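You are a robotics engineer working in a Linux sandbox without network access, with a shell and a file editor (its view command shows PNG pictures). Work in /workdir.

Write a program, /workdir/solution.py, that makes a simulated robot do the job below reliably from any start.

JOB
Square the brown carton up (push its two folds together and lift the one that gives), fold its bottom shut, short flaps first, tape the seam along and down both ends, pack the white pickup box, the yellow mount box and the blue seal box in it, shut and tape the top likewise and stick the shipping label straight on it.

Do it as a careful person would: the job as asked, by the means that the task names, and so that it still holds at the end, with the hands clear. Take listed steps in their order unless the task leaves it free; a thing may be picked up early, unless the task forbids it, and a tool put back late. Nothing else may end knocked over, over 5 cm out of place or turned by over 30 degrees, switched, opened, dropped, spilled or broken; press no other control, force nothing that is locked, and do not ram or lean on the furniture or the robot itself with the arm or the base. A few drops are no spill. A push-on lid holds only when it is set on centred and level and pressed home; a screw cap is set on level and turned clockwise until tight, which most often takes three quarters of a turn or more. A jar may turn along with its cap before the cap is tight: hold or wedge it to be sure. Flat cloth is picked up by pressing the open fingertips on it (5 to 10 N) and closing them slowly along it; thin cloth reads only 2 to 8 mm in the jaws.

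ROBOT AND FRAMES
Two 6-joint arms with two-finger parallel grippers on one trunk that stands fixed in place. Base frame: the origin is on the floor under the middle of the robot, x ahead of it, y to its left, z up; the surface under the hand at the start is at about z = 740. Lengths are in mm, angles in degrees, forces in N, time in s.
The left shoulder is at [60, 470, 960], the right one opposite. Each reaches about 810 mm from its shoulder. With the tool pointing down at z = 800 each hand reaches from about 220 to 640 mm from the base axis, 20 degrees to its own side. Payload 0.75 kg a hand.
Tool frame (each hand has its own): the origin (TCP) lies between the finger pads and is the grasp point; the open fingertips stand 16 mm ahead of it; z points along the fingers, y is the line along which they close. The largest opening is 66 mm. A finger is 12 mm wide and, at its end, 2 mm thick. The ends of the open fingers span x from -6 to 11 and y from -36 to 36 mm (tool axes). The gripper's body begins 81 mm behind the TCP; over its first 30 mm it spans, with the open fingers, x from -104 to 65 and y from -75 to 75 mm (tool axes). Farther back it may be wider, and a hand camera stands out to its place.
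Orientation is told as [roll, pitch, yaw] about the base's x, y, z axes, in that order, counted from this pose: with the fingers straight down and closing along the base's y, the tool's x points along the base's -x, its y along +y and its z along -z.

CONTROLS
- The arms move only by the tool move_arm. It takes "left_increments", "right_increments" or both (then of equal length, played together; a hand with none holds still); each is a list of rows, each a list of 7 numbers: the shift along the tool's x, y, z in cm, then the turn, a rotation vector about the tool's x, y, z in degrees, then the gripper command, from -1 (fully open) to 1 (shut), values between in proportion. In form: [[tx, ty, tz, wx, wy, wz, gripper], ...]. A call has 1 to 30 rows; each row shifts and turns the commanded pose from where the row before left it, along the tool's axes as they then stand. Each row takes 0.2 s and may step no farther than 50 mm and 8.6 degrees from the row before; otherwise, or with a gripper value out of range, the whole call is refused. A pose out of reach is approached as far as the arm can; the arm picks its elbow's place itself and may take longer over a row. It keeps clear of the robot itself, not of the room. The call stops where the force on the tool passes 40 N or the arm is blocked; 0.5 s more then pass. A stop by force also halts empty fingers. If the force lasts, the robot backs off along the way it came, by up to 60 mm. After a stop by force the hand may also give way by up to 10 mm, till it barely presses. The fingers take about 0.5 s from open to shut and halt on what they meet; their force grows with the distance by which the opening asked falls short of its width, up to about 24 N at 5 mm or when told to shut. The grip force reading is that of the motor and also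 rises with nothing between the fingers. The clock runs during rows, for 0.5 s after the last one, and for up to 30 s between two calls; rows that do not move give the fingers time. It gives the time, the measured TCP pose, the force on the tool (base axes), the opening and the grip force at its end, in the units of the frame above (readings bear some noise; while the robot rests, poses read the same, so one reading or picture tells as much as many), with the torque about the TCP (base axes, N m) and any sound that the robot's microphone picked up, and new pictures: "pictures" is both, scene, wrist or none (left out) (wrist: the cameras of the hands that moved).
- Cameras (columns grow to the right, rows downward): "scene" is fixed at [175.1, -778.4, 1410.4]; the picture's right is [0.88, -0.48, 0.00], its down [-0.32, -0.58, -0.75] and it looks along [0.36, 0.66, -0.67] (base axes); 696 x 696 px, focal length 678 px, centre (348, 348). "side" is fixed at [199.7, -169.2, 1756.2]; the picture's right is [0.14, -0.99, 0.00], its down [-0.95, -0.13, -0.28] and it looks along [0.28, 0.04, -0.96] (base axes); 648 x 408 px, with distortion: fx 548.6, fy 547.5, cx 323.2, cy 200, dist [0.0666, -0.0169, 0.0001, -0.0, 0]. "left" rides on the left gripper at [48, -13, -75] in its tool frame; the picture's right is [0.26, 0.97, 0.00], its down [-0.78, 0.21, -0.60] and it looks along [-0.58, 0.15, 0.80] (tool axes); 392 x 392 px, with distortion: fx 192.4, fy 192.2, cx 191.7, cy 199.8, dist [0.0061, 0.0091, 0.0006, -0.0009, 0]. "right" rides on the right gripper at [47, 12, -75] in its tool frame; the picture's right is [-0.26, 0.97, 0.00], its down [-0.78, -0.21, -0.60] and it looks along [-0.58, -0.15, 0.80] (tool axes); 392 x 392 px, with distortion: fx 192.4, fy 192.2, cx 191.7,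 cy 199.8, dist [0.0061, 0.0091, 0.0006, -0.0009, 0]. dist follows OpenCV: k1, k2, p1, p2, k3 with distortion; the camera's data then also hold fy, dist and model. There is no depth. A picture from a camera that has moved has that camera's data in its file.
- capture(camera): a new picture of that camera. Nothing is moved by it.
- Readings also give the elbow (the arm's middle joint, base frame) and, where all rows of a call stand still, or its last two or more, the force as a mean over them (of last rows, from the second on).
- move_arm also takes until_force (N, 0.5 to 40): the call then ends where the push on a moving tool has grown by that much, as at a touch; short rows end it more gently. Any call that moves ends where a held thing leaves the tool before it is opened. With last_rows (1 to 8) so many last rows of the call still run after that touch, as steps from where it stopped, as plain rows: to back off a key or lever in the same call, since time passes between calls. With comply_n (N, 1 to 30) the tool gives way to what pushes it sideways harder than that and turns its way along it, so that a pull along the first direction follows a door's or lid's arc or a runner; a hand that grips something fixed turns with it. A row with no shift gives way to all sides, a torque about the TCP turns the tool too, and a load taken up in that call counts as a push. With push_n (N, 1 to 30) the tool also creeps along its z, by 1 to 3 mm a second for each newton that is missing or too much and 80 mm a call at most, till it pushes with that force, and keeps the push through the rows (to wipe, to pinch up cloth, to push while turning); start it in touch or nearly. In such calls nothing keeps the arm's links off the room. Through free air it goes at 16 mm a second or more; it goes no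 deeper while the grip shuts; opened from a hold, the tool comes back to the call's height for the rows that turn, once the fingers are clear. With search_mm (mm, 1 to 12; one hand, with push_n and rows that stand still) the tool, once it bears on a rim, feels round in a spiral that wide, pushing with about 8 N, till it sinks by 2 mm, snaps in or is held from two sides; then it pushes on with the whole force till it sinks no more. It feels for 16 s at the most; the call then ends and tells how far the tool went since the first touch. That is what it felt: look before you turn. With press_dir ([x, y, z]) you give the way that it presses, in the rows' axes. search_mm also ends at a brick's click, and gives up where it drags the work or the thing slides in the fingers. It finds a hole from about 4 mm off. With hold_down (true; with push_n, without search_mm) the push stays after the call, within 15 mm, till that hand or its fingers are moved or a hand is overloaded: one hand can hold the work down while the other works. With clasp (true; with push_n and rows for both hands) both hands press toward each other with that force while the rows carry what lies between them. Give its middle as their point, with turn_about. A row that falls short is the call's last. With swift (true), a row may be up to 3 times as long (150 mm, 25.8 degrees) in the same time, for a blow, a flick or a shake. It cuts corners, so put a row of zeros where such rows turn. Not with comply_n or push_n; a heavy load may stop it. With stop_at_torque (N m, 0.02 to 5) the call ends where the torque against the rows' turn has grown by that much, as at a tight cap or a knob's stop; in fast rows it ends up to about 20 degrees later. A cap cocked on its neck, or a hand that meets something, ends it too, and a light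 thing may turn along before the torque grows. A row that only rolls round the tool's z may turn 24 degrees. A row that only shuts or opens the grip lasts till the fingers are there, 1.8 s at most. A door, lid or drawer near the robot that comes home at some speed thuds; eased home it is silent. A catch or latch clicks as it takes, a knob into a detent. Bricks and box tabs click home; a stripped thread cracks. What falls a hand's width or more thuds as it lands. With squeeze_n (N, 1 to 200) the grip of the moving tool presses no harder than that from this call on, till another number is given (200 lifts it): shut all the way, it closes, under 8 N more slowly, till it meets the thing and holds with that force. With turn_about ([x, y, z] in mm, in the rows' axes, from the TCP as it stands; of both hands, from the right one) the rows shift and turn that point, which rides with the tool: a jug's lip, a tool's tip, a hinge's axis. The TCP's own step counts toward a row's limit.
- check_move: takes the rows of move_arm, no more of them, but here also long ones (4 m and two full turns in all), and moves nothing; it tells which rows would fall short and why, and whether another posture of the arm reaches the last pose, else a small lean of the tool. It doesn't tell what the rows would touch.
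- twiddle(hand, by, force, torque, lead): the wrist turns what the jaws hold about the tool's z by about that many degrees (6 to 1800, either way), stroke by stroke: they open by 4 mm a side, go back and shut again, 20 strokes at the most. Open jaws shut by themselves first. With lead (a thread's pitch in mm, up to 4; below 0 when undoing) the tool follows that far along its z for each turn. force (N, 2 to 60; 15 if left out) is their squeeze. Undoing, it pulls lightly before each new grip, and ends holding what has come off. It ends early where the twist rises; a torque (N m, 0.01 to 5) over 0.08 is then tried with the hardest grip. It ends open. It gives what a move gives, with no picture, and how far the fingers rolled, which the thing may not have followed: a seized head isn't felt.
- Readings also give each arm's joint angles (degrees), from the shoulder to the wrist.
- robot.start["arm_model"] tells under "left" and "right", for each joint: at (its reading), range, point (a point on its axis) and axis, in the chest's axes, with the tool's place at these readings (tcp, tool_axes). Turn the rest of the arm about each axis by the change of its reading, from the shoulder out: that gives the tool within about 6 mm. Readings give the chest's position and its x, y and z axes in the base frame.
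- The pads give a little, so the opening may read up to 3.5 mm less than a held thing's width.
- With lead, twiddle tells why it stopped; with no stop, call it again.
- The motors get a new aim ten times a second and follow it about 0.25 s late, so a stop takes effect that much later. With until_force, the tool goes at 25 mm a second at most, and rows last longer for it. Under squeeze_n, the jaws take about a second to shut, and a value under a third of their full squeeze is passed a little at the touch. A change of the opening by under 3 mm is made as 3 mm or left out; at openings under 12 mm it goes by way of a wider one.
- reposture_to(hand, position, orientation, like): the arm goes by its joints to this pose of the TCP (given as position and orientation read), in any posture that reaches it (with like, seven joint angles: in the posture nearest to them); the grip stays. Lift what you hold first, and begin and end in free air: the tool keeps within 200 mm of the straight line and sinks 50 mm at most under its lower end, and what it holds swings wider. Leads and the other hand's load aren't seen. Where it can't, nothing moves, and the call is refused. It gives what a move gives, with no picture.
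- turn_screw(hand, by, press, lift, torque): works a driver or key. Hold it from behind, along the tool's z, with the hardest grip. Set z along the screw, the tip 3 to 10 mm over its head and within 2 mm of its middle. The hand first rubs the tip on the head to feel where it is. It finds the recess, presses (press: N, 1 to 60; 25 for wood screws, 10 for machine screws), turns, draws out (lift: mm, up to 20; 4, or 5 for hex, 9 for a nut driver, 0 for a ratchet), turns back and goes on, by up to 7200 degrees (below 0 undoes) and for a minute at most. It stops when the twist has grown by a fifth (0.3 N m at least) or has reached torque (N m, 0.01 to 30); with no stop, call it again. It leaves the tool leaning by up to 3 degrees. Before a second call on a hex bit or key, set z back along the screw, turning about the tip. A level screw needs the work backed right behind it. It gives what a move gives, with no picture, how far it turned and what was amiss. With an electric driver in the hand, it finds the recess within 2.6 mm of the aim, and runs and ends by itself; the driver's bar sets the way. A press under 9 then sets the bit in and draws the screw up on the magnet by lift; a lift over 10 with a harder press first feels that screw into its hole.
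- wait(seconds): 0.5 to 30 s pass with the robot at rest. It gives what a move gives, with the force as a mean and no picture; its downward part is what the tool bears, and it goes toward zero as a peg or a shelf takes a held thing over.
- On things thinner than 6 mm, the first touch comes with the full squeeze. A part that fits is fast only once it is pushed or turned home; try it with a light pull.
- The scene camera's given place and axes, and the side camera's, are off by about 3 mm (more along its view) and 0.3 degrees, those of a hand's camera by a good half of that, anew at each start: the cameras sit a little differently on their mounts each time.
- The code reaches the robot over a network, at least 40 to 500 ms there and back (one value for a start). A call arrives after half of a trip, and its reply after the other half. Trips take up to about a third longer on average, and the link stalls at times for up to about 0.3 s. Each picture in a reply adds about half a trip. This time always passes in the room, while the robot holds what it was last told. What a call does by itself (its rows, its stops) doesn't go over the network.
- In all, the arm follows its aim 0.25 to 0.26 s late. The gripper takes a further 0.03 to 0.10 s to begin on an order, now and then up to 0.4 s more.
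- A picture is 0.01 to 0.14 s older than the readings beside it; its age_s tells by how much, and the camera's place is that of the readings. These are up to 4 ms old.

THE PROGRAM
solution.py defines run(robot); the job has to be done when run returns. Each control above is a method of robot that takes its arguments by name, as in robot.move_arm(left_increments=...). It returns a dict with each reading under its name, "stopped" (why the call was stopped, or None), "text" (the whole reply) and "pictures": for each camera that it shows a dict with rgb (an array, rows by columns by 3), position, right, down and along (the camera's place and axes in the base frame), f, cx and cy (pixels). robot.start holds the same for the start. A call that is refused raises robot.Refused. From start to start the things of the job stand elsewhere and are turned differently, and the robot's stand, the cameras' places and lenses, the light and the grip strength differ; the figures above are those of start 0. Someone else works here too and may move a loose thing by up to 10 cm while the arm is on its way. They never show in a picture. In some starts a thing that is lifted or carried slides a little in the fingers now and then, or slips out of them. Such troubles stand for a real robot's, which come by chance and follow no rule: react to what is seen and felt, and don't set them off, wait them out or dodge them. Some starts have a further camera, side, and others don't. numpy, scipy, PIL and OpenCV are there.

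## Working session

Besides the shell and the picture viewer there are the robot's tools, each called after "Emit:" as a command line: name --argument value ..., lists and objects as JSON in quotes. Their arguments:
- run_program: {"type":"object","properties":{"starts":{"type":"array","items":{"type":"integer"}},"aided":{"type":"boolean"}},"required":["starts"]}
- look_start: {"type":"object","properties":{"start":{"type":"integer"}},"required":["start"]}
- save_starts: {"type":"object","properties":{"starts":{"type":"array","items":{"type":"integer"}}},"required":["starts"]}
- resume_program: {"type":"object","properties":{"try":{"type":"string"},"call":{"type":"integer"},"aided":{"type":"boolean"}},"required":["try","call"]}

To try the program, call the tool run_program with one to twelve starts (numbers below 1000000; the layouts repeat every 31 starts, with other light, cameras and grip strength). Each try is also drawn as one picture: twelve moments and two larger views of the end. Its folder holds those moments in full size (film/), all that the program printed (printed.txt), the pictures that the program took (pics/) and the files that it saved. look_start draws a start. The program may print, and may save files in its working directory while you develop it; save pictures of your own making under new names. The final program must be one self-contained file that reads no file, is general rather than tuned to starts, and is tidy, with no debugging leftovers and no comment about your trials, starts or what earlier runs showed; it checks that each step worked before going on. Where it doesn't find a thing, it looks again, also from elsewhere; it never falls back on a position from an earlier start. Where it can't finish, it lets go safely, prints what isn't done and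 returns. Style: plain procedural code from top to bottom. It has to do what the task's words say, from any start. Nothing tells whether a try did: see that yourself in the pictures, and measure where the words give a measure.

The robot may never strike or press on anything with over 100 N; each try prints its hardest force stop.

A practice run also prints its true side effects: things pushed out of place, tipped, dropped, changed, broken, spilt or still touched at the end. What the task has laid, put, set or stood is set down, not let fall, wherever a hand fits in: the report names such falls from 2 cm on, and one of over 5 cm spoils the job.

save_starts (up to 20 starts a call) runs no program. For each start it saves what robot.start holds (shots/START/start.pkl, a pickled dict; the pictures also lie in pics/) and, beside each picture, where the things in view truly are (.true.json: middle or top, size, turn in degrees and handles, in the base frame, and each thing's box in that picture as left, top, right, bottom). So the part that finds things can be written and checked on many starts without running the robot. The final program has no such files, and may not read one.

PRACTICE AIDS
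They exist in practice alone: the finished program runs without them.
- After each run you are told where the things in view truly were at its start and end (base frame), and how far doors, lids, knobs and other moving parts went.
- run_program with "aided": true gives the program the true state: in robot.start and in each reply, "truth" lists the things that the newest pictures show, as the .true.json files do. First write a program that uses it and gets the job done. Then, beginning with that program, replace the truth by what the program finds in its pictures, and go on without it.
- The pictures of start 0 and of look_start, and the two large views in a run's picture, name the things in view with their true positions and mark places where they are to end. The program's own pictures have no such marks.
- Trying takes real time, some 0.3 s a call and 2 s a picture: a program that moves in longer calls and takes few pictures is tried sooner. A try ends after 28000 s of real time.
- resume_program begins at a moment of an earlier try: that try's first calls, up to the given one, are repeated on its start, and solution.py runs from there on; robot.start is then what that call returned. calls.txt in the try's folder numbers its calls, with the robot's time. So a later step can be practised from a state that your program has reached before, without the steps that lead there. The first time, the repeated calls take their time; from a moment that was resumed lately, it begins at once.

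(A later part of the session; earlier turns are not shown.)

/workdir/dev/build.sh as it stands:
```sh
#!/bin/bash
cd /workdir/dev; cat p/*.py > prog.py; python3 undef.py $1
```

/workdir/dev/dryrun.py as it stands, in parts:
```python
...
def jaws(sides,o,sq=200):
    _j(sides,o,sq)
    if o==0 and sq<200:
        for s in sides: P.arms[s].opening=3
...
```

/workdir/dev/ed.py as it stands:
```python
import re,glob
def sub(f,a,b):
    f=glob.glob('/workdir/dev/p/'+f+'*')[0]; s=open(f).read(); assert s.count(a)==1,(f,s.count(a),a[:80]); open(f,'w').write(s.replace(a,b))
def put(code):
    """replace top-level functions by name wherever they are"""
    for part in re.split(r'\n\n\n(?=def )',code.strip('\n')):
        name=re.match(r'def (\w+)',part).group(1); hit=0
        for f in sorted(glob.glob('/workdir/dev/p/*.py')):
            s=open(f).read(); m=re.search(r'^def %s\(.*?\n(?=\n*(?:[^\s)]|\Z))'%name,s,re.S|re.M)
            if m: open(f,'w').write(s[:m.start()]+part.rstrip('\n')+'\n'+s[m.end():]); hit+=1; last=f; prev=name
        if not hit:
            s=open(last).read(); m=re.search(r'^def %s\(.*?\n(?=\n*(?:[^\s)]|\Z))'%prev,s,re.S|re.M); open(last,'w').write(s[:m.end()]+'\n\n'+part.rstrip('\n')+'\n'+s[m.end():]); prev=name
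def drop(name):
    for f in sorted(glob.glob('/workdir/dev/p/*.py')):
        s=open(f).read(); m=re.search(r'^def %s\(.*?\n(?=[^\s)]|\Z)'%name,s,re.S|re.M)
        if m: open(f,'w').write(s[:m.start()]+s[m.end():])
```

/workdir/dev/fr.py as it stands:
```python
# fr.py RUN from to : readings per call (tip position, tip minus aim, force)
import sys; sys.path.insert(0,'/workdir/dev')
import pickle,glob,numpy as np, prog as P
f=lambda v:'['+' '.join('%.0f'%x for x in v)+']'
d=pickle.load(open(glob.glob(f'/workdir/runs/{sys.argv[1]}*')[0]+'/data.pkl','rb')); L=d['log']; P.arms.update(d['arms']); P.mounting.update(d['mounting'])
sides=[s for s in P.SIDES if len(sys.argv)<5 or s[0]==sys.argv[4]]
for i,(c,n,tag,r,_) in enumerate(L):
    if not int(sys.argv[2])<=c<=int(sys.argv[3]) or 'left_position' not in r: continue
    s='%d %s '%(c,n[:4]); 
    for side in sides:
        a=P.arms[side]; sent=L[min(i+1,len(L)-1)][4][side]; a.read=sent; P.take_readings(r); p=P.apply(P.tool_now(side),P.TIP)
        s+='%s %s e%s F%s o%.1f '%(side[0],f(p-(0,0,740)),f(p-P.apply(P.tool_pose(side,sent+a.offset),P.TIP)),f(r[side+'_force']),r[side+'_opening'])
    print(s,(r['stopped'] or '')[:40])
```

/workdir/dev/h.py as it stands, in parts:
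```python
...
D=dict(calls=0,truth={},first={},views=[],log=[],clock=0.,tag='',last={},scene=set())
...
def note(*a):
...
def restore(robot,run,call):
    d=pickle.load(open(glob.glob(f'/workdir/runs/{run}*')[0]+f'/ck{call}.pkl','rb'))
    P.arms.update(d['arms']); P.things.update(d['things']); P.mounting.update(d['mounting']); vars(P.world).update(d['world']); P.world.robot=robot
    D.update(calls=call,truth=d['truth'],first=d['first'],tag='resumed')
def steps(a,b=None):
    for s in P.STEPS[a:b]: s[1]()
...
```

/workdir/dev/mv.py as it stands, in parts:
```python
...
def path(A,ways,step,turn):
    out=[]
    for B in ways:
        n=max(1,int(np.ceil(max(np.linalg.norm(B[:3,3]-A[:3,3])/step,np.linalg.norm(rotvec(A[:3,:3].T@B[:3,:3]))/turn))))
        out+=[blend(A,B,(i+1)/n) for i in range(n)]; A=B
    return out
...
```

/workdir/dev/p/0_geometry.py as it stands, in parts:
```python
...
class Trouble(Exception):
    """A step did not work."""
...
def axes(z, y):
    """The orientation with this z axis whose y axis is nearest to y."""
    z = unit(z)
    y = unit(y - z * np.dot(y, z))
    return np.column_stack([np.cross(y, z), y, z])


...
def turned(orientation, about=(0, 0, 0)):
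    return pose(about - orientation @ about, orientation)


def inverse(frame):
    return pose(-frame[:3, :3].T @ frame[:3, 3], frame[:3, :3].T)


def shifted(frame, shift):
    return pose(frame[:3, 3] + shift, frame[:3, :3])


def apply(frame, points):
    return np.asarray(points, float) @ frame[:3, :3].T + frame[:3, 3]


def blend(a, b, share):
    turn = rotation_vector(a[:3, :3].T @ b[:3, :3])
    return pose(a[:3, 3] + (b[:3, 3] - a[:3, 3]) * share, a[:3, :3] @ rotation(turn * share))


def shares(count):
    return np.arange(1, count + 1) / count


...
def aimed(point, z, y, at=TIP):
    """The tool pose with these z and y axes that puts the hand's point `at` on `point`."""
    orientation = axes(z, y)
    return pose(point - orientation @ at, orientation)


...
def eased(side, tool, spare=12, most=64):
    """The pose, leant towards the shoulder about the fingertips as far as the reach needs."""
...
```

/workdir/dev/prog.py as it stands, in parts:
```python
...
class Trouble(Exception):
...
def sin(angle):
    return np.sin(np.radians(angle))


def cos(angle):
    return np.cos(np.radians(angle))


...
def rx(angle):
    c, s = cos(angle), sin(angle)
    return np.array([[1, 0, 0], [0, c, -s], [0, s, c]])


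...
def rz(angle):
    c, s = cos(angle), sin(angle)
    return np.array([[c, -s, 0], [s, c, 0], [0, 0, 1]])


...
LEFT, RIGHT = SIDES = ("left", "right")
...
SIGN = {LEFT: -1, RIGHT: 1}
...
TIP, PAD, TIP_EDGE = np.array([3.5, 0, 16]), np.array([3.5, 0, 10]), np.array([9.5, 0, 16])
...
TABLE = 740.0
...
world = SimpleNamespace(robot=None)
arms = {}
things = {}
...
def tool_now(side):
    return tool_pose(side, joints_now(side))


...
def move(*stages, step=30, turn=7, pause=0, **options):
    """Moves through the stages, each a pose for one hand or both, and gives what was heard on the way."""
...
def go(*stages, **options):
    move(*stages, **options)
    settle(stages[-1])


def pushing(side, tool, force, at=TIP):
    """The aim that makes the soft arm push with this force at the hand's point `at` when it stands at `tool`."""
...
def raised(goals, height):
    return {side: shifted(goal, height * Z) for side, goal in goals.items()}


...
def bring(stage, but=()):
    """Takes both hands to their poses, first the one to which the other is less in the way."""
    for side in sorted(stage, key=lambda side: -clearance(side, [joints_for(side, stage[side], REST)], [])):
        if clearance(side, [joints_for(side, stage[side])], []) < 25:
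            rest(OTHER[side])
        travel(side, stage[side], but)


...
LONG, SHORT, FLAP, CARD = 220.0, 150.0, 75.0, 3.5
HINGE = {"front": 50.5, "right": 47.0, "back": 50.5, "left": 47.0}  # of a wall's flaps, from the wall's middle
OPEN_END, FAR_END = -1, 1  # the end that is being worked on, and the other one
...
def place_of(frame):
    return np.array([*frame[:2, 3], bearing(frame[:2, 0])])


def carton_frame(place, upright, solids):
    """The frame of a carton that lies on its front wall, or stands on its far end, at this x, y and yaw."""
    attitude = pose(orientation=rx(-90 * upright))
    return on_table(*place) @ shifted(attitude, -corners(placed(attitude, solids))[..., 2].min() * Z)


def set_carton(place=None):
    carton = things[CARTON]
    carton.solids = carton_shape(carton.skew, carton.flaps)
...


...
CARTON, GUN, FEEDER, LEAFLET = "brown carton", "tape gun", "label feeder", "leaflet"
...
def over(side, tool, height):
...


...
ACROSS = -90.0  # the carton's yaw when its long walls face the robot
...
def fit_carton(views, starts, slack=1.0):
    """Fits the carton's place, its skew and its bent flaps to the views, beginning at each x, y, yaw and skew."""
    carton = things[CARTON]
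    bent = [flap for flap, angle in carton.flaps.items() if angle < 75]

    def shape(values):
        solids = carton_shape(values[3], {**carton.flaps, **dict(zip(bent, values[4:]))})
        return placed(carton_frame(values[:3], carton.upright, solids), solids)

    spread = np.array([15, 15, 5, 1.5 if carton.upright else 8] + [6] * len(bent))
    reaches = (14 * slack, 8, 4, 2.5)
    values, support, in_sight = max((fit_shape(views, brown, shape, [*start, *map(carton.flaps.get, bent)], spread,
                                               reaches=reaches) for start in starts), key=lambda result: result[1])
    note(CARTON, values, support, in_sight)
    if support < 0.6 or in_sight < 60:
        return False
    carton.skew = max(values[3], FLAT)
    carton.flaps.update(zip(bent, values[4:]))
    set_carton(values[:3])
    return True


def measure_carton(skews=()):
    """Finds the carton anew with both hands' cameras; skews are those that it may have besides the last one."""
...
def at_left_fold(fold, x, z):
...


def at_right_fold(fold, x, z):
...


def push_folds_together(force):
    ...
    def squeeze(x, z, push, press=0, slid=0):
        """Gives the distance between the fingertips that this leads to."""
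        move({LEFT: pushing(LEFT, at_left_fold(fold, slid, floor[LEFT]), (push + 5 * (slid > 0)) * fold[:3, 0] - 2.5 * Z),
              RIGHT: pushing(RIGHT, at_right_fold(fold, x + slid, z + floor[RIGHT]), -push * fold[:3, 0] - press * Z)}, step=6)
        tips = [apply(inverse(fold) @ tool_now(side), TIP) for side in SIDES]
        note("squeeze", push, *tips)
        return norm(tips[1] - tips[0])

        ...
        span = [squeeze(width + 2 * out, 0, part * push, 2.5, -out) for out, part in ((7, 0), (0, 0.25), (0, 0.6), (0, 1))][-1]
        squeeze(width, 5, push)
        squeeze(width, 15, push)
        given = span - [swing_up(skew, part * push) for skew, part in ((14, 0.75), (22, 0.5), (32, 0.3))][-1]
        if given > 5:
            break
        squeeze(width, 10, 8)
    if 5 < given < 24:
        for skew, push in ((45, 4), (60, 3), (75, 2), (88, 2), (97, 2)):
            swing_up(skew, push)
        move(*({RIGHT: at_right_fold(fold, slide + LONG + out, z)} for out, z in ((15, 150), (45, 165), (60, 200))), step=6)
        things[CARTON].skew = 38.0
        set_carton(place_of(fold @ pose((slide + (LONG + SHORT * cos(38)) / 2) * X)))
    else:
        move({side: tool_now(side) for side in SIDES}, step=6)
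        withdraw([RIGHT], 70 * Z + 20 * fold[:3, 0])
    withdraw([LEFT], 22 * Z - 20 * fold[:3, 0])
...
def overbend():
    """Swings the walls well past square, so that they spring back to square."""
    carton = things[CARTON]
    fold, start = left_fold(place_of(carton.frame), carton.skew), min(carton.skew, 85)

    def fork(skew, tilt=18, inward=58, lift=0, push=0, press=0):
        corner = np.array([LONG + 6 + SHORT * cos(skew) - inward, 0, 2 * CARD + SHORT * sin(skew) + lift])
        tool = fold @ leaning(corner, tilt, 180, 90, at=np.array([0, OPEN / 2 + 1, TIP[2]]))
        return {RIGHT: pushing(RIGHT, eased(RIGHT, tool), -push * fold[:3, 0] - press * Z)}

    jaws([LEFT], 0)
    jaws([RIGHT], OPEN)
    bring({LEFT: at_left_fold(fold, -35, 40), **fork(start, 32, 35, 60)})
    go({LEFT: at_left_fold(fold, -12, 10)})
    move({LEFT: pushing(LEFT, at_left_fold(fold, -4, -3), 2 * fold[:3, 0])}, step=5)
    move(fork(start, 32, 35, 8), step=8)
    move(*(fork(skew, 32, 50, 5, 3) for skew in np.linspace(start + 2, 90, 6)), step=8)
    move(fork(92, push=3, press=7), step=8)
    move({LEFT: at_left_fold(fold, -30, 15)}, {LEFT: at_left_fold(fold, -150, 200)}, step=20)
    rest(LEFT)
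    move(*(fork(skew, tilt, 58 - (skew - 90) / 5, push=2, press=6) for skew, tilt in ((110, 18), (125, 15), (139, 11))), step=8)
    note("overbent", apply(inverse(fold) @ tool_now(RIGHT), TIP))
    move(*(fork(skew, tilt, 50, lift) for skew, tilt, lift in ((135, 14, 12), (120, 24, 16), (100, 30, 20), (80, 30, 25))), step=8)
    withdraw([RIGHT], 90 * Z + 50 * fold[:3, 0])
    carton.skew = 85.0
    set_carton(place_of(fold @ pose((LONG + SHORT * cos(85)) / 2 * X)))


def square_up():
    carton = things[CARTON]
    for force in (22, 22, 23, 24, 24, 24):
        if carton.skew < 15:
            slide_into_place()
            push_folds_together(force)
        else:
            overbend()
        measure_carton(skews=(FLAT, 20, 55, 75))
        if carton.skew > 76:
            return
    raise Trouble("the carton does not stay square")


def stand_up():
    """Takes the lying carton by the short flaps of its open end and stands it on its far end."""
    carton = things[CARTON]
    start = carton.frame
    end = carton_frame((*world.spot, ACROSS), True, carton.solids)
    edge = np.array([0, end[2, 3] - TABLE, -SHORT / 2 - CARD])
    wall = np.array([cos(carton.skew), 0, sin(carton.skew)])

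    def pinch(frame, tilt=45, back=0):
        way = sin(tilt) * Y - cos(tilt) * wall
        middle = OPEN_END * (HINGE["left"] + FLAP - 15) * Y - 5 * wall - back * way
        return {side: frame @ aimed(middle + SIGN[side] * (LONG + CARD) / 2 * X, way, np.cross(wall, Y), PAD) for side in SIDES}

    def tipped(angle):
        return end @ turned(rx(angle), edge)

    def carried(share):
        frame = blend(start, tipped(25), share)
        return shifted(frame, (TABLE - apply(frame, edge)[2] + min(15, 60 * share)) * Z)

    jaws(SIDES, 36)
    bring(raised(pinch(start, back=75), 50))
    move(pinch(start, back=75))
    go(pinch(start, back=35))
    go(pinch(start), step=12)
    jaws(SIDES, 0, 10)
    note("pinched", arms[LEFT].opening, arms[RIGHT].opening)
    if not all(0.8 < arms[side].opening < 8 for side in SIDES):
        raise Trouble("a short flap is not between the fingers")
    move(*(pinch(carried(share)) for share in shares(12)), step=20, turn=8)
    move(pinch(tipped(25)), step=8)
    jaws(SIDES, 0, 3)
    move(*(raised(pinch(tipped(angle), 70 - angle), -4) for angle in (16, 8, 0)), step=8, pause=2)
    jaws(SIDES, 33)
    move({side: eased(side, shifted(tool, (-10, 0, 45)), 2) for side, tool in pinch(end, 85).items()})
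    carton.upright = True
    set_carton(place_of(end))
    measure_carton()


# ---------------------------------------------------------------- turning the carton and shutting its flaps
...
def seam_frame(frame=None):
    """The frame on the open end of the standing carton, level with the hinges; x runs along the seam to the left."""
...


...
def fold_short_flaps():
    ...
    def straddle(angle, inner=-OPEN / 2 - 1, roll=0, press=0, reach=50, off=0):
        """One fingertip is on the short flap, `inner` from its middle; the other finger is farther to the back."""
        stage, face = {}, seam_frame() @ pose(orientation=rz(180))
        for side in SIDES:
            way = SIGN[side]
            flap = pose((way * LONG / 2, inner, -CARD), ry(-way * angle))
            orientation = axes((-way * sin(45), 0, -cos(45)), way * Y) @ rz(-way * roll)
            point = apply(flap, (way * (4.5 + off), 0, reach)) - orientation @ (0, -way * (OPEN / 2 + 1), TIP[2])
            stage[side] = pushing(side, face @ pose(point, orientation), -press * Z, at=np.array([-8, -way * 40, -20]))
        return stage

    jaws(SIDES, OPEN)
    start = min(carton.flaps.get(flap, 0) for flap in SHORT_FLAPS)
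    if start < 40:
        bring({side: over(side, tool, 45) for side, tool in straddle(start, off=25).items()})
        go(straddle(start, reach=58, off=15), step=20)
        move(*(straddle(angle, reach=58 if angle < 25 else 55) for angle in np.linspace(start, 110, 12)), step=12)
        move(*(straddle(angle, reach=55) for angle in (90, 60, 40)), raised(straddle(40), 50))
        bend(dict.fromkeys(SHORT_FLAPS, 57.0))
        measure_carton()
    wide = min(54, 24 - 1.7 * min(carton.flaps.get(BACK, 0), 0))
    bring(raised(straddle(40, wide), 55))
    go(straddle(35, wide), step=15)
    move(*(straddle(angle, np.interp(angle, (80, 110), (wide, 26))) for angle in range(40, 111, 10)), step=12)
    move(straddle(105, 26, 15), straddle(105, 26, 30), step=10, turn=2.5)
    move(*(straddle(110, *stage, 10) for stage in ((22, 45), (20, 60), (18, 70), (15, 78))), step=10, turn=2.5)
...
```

```bash
cd /workdir/dev; cat mont.py | head -30; python3 fr.py 073_start10 280 296; ls ../runs/073_start10/*.jpg; python3 fr.py 073_start10 232 240 r; python3 fr.py 073_start2 202 204
```

```text
import sys,glob,os
from PIL import Image, ImageDraw
# usage: mont.py run cols size pattern... ; writes /tmp/a.png
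run=sys.argv[1]; cols=int(sys.argv[2]); W=int(sys.argv[3])
if run=='last': run=sorted(glob.glob('/workdir/runs/*'))[-1]
else: run=sorted(glob.glob(f'/workdir/runs/{run}*'))[-1]
crop=None; fs=[]
for p in sys.argv[4:]:
    if p.startswith('crop='): crop=tuple(map(int,p[5:].split(','))) if p[5:] else None; continue
    fs+=[(f,crop) for f in sorted(glob.glob(f'{run}/{p}.png' if '/' in p else f'{run}/pics/{p}.png')) if not os.path.basename(f).startswith('000') or p.startswith('000')]
ims=[]
for f,c in fs:
    im=Image.open(f).convert('RGB')
    if c: im=im.crop(c)
    im=im.resize((W,int(W*im.height/im.width)),Image.LANCZOS); ImageDraw.Draw(im).text((3,3),os.path.basename(f)[:-4],fill=(255,255,0)); ims.append(im)
H=max(i.height for i in ims); rows=(len(ims)+cols-1)//cols
M=Image.new('RGB',(W*cols,H*rows))
for k,im in enumerate(ims): M.paste(im,(k%cols*W,k//cols*H))
M.save('/tmp/a.png'); print(run,len(ims),M.size)
281 move l [355 449 412] e[-0 -0 -1] F[-4 0 -3] o65.9 r [354 -449 416] e[-0 -1 -0] F[-4 -0 -4] o65.9  
282 move l [380 143 272] e[1 2 2] F[1 0 3] o65.9 r [354 -449 416] e[0 -0 -0] F[1 -1 1] o65.9  
283 repo l [380 142 270] e[0 1 -0] F[3 0 3] o65.9 r [354 -449 416] e[0 -0 -0] F[-0 0 0] o65.9  
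284 move l [380 142 269] e[-0 1 -1] F[1 -0 3] o65.9 r [376 -134 272] e[1 -1 2] F[1 1 5] o65.9  
285 repo l [380 142 269] e[-0 1 -1] F[0 -1 4] o65.9 r [376 -134 271] e[1 -1 1] F[-1 -1 1] o65.9  
286 move l [379 132 235] e[0 1 2] F[1 1 4] o65.9 r [374 -123 235] e[-1 -0 2] F[3 1 4] o65.9  
287 move l [379 132 232] e[-0 2 1] F[1 -0 4] o65.9 r [375 -122 233] e[-2 1 2] F[-0 1 4] o65.9  
288 move l [380 54 179] e[2 -5 18] F[1 2 17] o65.9 r [378 -49 167] e[2 1 7] F[2 0 8] o65.9  
289 move l [378 83 261] e[-1 0 -5] F[0 -2 -6] o65.9 r [376 -76 262] e[-0 -2 -4] F[0 -0 -7] o65.9  
290 move l [379 84 262] e[0 1 -4] F[2 -2 -5] o65.9 r [278 -163 321] e[-1 -0 2] F[6 6 4] o65.9  
291 repo l [379 84 262] e[0 1 -4] F[3 -2 -4] o65.9 r [279 -164 321] e[-1 -1 1] F[4 5 1] o65.9  
293 move l [379 83 264] e[0 0 -2] F[2 -2 -3] o65.9 r [352 -448 416] e[-2 0 0] F[-7 -0 -9] o65.9  
294 repo l [379 83 264] e[1 0 -2] F[2 -3 -4] o65.9 r [352 -448 416] e[-2 0 -0] F[-5 0 -5] o65.9  
295 move l [278 171 322] e[-0 1 2] F[4 -6 4] o65.9 r [353 -448 416] e[-1 0 -1] F[-6 -2 -4] o65.9  
296 repo l [278 172 321] e[-0 1 2] F[5 -5 3] o65.9 r [353 -448 416] e[-1 0 -1] F[-6 -1 -4] o65.9  
../runs/073_start10/s0157_brown_carton.jpg
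../runs/073_start10/s0181_brown_carton.jpg
../runs/073_start10/s0220_brown_carton.jpg
../runs/073_start10/s0250_brown_carton.jpg
../runs/073_start10/s0263_pinched.jpg
../runs/073_start10/s0280_brown_carton.jpg
../runs/073_start10/s0300_brown_carton.jpg
../runs/073_start10/s0301_brown_carton.jpg
../runs/073_start10/s0336_brown_carton.jpg
../runs/073_start10/s0337_brown_carton.jpg
../runs/073_start10/s0338_error.jpg
232 move r [400 -111 146] e[3 1 8] F[-7 -8 6] o65.9  
233 move r [400 -111 145] e[3 1 8] F[-6 -7 5] o65.9  
234 move r [401 -111 145] e[4 2 8] F[-4 -5 6] o65.9  
235 move r [401 -110 145] e[4 2 8] F[-4 -5 7] o65.9  
236 repo r [401 -110 145] e[4 2 8] F[-4 -4 7] o65.9  
237 move r [398 -17 104] e[4 1 15] F[-10 -12 11] o65.7  
238 move r [408 -152 161] e[1 1 -2] F[10 7 -2] o65.9  
239 move r [409 -203 249] e[1 -0 -4] F[-1 -1 -7] o65.9  
240 move r [290 -181 283] e[1 1 2] F[6 6 2] o65.9  
202 move l [388 179 -1] e[4 6 1] F[-4 5 10] o0.0 r [420 -157 98] e[10 -13 -4] F[-0 -7 -3] o0.0  
203 move l [391 152 -1] e[11 12 -1] F[-5 12 8] o0.0 r [422 -153 125] e[11 -12 0] F[-0 -6 -1] o0.0  
204 move l [394 137 -1] e[0 0 0] F[-0 -1 0] o0.0 r [423 -146 139] e[0 0 0] F[-2 -1 1] o0.0  stopped in row 5 (left hand): the force 
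```

View /workdir/runs/073_start10/film.png

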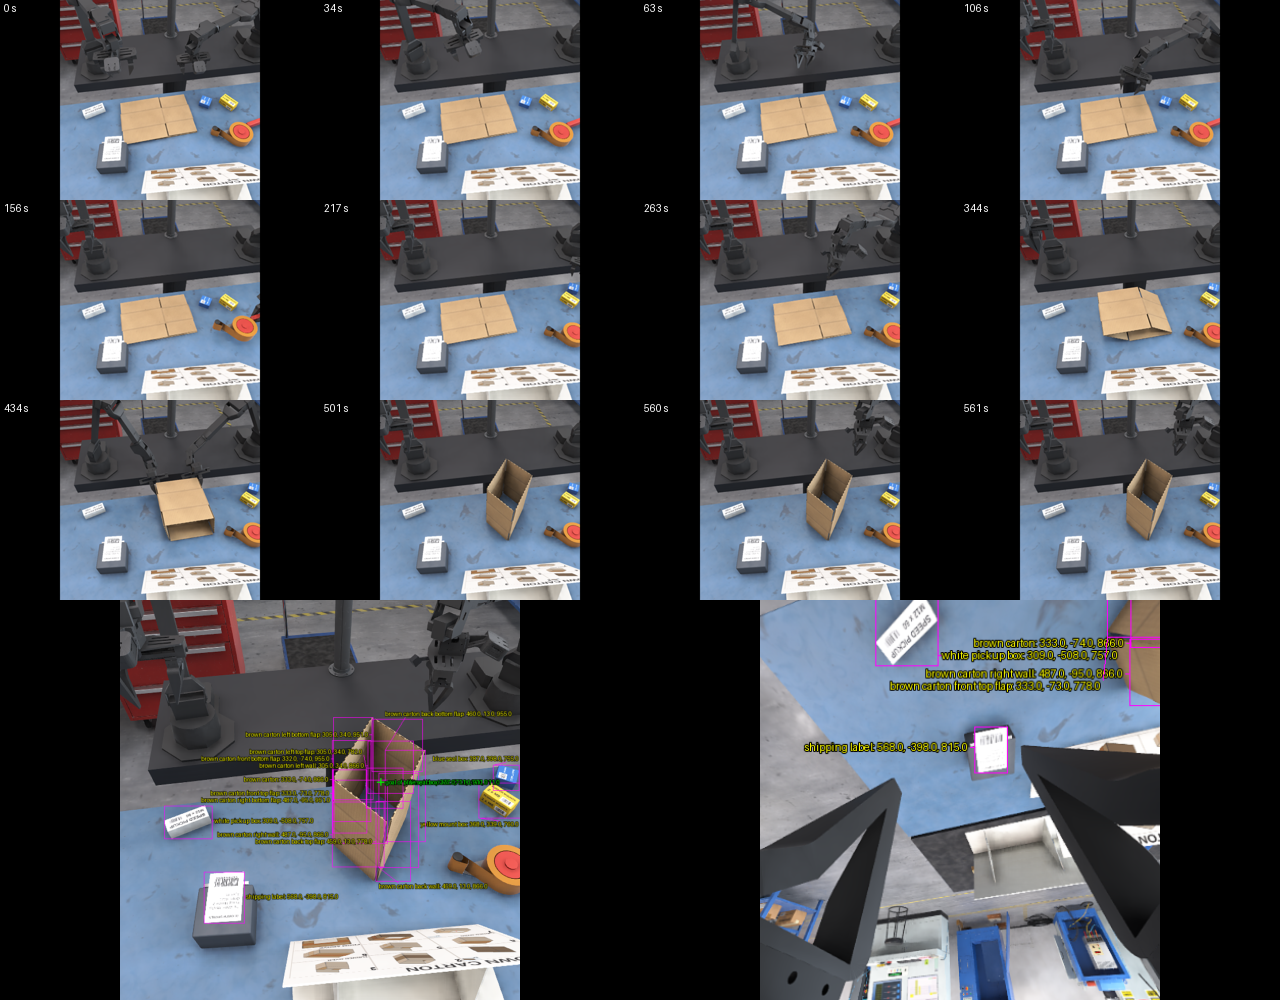

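```bash
cd /workdir/dev
cat > /tmp/e.py <<'E'
from ed import *
sub('5_e','''        move({LEFT: pushing(LEFT, at_left_fold(fold, slid, floor[LEFT]), (push + 5 * (slid > 0)) * fold[:3, 0] - 2.5 * Z),
              RIGHT: pushing(RIGHT, at_right_fold(fold, x + slid, z + floor[RIGHT]), -push * fold[:3, 0] - press * Z)}, step=6)
''','''        left = at_left_fold(fold, slid, floor[LEFT] + 5 * (slid > 0))
        right = at_right_fold(fold, x + slid, floor[RIGHT] + z)
        move({LEFT: pushing(LEFT, left, push * fold[:3, 0] + (2 * fold[:3, 0] if slid > 0 else -2.5 * Z)),
              RIGHT: pushing(RIGHT, right, -push * fold[:3, 0] - press * Z)}, step=6)
''')
sub('5_e','''((45, 4), (60, 3), (75, 2), (88, 2), (97, 2))''','''((45, 4), (48, 4), (60, 3), (75, 2), (88, 2), (97, 2))''')
sub('5_e','''    move({LEFT: pushing(LEFT, at_left_fold(fold, -4, -3), 2 * fold[:3, 0])}, step=5)''','''    move({LEFT: pushing(LEFT, at_left_fold(fold, -4, 2), 2 * fold[:3, 0])}, step=5)''')
sub('5_e','if carton.skew > 76:','if carton.skew > 64:')
put('''
def stand_up():
    """Takes the lying carton by the short flaps of its open end, pulls it square and stands it on its far end."""
    carton = things[CARTON]
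    start = carton.frame
    end = carton_frame((*world.spot, ACROSS), True, carton.solids)
    edge = np.array([0, end[2, 3] - TABLE, -SHORT / 2 - CARD])

    def pinch(frame, tilt=45, back=0, skew=91):
        wall = np.array([cos(skew), 0, sin(skew)])
        way = sin(tilt) * Y - cos(tilt) * wall
        middle = OPEN_END * (HINGE["left"] + FLAP - 15) * Y - 5 * wall - back * way
        return {side: frame @ aimed(middle + SIGN[side] * (LONG / 2 * X + CARD / 2 * np.cross(Y, wall)), way,
                                    np.cross(wall, Y), PAD) for side in SIDES}

    def tipped(angle):
        return end @ turned(rx(angle), edge)

    def carried(share):
        frame = blend(start, tipped(25), share)
        frame = shifted(frame, (TABLE - apply(frame, edge)[2] + min(15, 60 * share)) * Z)
        return pinch(frame, skew=np.interp(share, (0, 0.5), (carton.skew, 91)))

    jaws(SIDES, 36)
    bring(raised(pinch(start, 45, 75, carton.skew), 50))
    move(pinch(start, 45, 75, carton.skew))
    go(pinch(start, 45, 35, carton.skew))
    go(pinch(start, 45, 0, carton.skew), step=12)
    jaws(SIDES, 0, 10)
    note("pinched", arms[LEFT].opening, arms[RIGHT].opening)
    if not all(0.8 < arms[side].opening < 8 for side in SIDES):
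        raise Trouble("a short flap is not between the fingers")
    move(*map(carried, shares(12)), step=20, turn=8)
    move(pinch(tipped(25)), step=8)
    jaws(SIDES, 0, 3)
    move(*(raised(pinch(tipped(angle), 70 - angle), -2) for angle in (16, 8, 0)), step=8, pause=2)
    jaws(SIDES, 33)
    move({side: eased(side, shifted(tool, (-10, 0, 45)), 2) for side, tool in pinch(end, 85).items()})
    carton.upright, carton.skew = True, 89.0
    set_carton(place_of(end))
    measure_carton()
''')
sub('6_f','''            orientation = axes((-way * sin(45), 0, -cos(45)), way * Y) @ rz(-way * roll)''','''            tilt = max(84 - angle, 45)
            orientation = axes((-way * sin(tilt), 0, -cos(tilt)), way * Y) @ rz(-way * roll)''')
sub('6_f','''        bring({side: over(side, tool, 45) for side, tool in straddle(start, off=25).items()})
        go(straddle(start, reach=58, off=15), step=20)
        move(*(straddle(angle, reach=58 if angle < 25 else 55) for angle in np.linspace(start, 110, 12)), step=12)
''','''        bring(straddle(start, reach=58, off=40))
        go(straddle(start, reach=58, off=12), step=20)
        move(*(straddle(angle, reach=58 if angle < 25 else 55) for angle in np.linspace(start, 110, 23)), step=8)
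        note("short flaps", *(apply(inverse(seam_frame()) @ tool_now(side), TIP) for side in SIDES))
''')
sub('5_e','1.5 if carton.upright else 8','3 if carton.upright else 8')
E
PYTHONPATH=. python3 /tmp/e.py; ./build.sh; timeout 300 python3 dryrun.py 10 2>&1 | tail -8; grep '>> stand' ../runs/073_start10/log.txt
cat > ../solution.py <<'E'
import sys; sys.path.insert(0,'/workdir/dev')
from h import *
@guard
def run(robot):
    D['scene']={P.CARTON,'pinched','long flaps','held','packed','short flaps'}
    restore(robot,'073_start10',250); steps(3)
E
```

```text
10 ok sim 1331 cpu 14 227 [378.   3.] [ 392. -182.  -87.] [ 405. -105.  -90.] 0
    travel right 3 [ 16.  13. 119.  33.   0.  55.]
250 410 >> stand_up
```

Emit:
resume_program --try "073_start10" --call 250 --aided true

```text
start 10: the program ran to its end; ended at 588 s after 96 calls; force stops 1, the hardest at 40 N; side effects: pack carton front bottom is still touched; pack carton front top is still touched; pack carton back bottom is still touched; picture: runs/074_start10/film.png
truly, at the start (base frame, mm): white pickup box middle [309.0, -508.0, 757.0], turned -71.0 degrees; brown carton inside top [344.0, -109.0, 818.0], turned -87.0 degrees; yellow mount box middle [366.0, 218.0, 760.0], turned 34.0 degrees; blue seal box middle [341.0, 96.0, 755.0], turned -35.0 degrees; shipping label middle [568.0, -398.0, 815.0], turned -95.0 degrees; brown carton left bottom flap middle [302.0, -76.0, 748.0], turned to 0.0 degrees (shut 90.0, open 0.0); brown carton left wall middle [387.0, -72.0, 748.0], turned to 2.0 degrees (shut 90.0, open 0.0); brown carton front bottom flap middle [300.0, -111.0, 742.0], turned to 0.0 degrees (shut 90.0, open 0.0); brown carton left top flap middle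 [471.0, -67.0, 748.0], turned to 0.0 degrees (shut 90.0, open 0.0); brown carton front top flap middle [477.0, -102.0, 742.0], turned to 0.0 degrees (shut 90.0, open 0.0); brown carton back wall middle [396.0, -256.0, 751.0], turned to 178.0 degrees (shut 90.0, open 0.0); brown carton back bottom flap middle [307.0, -261.0, 751.0], turned to 0.0 degrees (shut 90.0, open 0.0); brown carton back top flap middle [484.0, -252.0, 751.0], turned to 0.0 degrees (shut 90.0, open 0.0); label feeder middle [594.0, -400.0, 777.0], turned -95.0 degrees; red tape gun middle [549.0, 230.0, 769.0], turned -78.0 degrees
truly, at the end (base frame, mm): brown carton middle [224.0, 22.0, 934.0], turned -87.0 degrees; white pickup box middle [309.0, -508.0, 757.0], turned -71.0 degrees; brown carton inside top [311.0, 31.0, 946.0], turned -87.0 degrees; yellow mount box middle [368.0, 339.0, 760.0], turned 34.0 degrees; blue seal box middle [287.0, 398.0, 755.0], turned -34.0 degrees; shipping label middle [568.0, -398.0, 815.0], turned -95.0 degrees; brown carton front bottom flap middle [256.0, 48.0, 1012.0], turned to 1.2 degrees (shut 90.0, open 0.0); brown carton back wall middle [367.0, 10.0, 880.0], turned to 91.3 degrees (shut 90.0, open 0.0); brown carton back bottom flap middle [385.0, 36.0, 961.0], turned to 22.0 degrees (shut 90.0, open 0.0); brown carton right bottom flap middle [318.0, -40.0, 972.0], turned to 85.5 degrees (shut 90.0, open 0.0); brown carton left bottom flap middle [310.0, 103.0, 932.0], turned to 79.5 degrees (shut 90.0, open 0.0); brown carton back top flap middle [329.0, -16.0, 804.0], turned to 8.7 degrees (shut 90.0, open 0.0); brown carton right wall middle [302.0, -91.0, 940.0], turned to 88.7 degrees (shut 90.0, open 0.0); brown carton left wall middle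 [289.0, 123.0, 873.0], turned to 88.7 degrees (shut 90.0, open 0.0); brown carton right top flap middle [271.0, -116.0, 865.0], turned to 0.3 degrees (shut 90.0, open 0.0); brown carton front top flap middle [193.0, -5.0, 855.0], turned to 3.0 degrees (shut 90.0, open 0.0)
truly, parts that move: brown carton left bottom flap turns from 90 (shut) to 0 (open) degrees: 0 at the start, -0.3 to 108.7 on the way, 79.5 at the end; brown carton left wall turns from 90 (shut) to 0 (open) degrees: 2 at the start, 2 to 135 on the way, 88.7 at the end; brown carton front bottom flap turns from 90 (shut) to 0 (open) degrees: 0 at the start, -6.1 to 4.9 on the way, 1.2 at the end; brown carton left top flap turns from 90 (shut) to 0 (open) degrees: 0 at the start, 0 to 0 on the way, 0 at the end; brown carton front top flap turns from 90 (shut) to 0 (open) degrees: 0 at the start, -0.3 to 10.6 on the way, 3 at the end; brown carton back wall turns from 90 (shut) to 0 (open) degrees: 178 at the start, 45 to 178 on the way, 91.3 at the end; brown carton back bottom flap turns from 90 (shut) to 0 (open) degrees: 0 at the start, -0.2 to 55.8 on the way, 22 at the end; brown carton back top flap turns from 90 (shut) to 0 (open) degrees: 0 at the start, -6.8 to 8.7 on the way, 8.7 at the end
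```

```bash
cd /workdir; W=190 dev/l 074 . 70
```

```text
== 074_start10
250 411 >> stand_up
262 434 pinched 3 3
263 434 scene pinched true [410 -45 -88] z818 sk79 
279 463 brown carton [406 4 -89 86] 0.85 328 true [407 -2 -90] z866 sk86 
280 463 scene brown carton true [407 -2 -90] z866 sk87 
280 463 >> fold_short_flaps
288 484 short flaps [52 -0 -9] [-51 0 -8]
289 484 scene short flaps true [409 -1 -89] z866 sk87 lB101 rB101
300 503 brown carton [408 4 -88 87 56 56] 0.84 393 true [408 -1 -89] z866 sk87 lB51 rB51
301 503 scene brown carton true [408 -1 -89] z866 sk87 lB51 rB51
321 545 brown carton [384 -14 -85 87 25] 0.80 359 true [386 -19 -86] z866 sk88 bB23 lB78 rB88
322 545 scene brown carton true [386 -20 -86] z866 sk88 rB88
322 545 >> shut_long_flaps
345 588 STOP stopped in row 3 (left hand): the force on the tool passed its limit at 40 N (the readings are from 
345 588 ERROR [('run', 6), ('steps', 79), ('shut_and_tape', 1648), ('shut_long_flaps', 1559), ('go', 382), ('move', 340)] Trouble('stopped in row 3 (left hand): the force on the tool passed 
346 588 scene error true [295 16 -87] z907 sk89 bB22 lB80 rB86 bT9 fT3
346 588 end, real 220 s, cpu 3
```

```bash
cd /workdir; ls; ls dev dev/p; wc -l dev/p/*.py; cat solution.py
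```

```text
dev
pics
runs
shots
solution.py
start0
dev:
__pycache__
base.py
build.sh
cal.pkl
cal1.pkl
cal1.py
cal2.py
cal3.py
col.py
dall
dry.py
dryrun.py
ds.py
ed.py
fr.py
gun.py
h.py
kt.py
l
lay.py
layouts.pkl
mock.py
mont.py
mv.py
p
prog.py
t_cal.py
t_col.py
t_find.py
t_gun.py
t_model.py
t_model2.py
top.py
tp.py
undef.py
vis.py

dev/p:
0_geometry.py
1_0motion.py
1a_shapes.py
2_vision.py
3_survey.py
4_handling.py
5_erect.py
6_flaps.py
7_tape.py
8_pack.py
9_run.py
  241 dev/p/0_geometry.py
  273 dev/p/1_0motion.py
   70 dev/p/1a_shapes.py
  223 dev/p/2_vision.py
  219 dev/p/3_survey.py
  117 dev/p/4_handling.py
  254 dev/p/5_erect.py
  175 dev/p/6_flaps.py
   81 dev/p/7_tape.py
  133 dev/p/8_pack.py
   69 dev/p/9_run.py
 1855 total
import sys; sys.path.insert(0,'/workdir/dev')
from h import *
@guard
def run(robot):
    D['scene']={P.CARTON,'pinched','long flaps','held','packed','short flaps'}
    restore(robot,'073_start10',250); steps(3)
```

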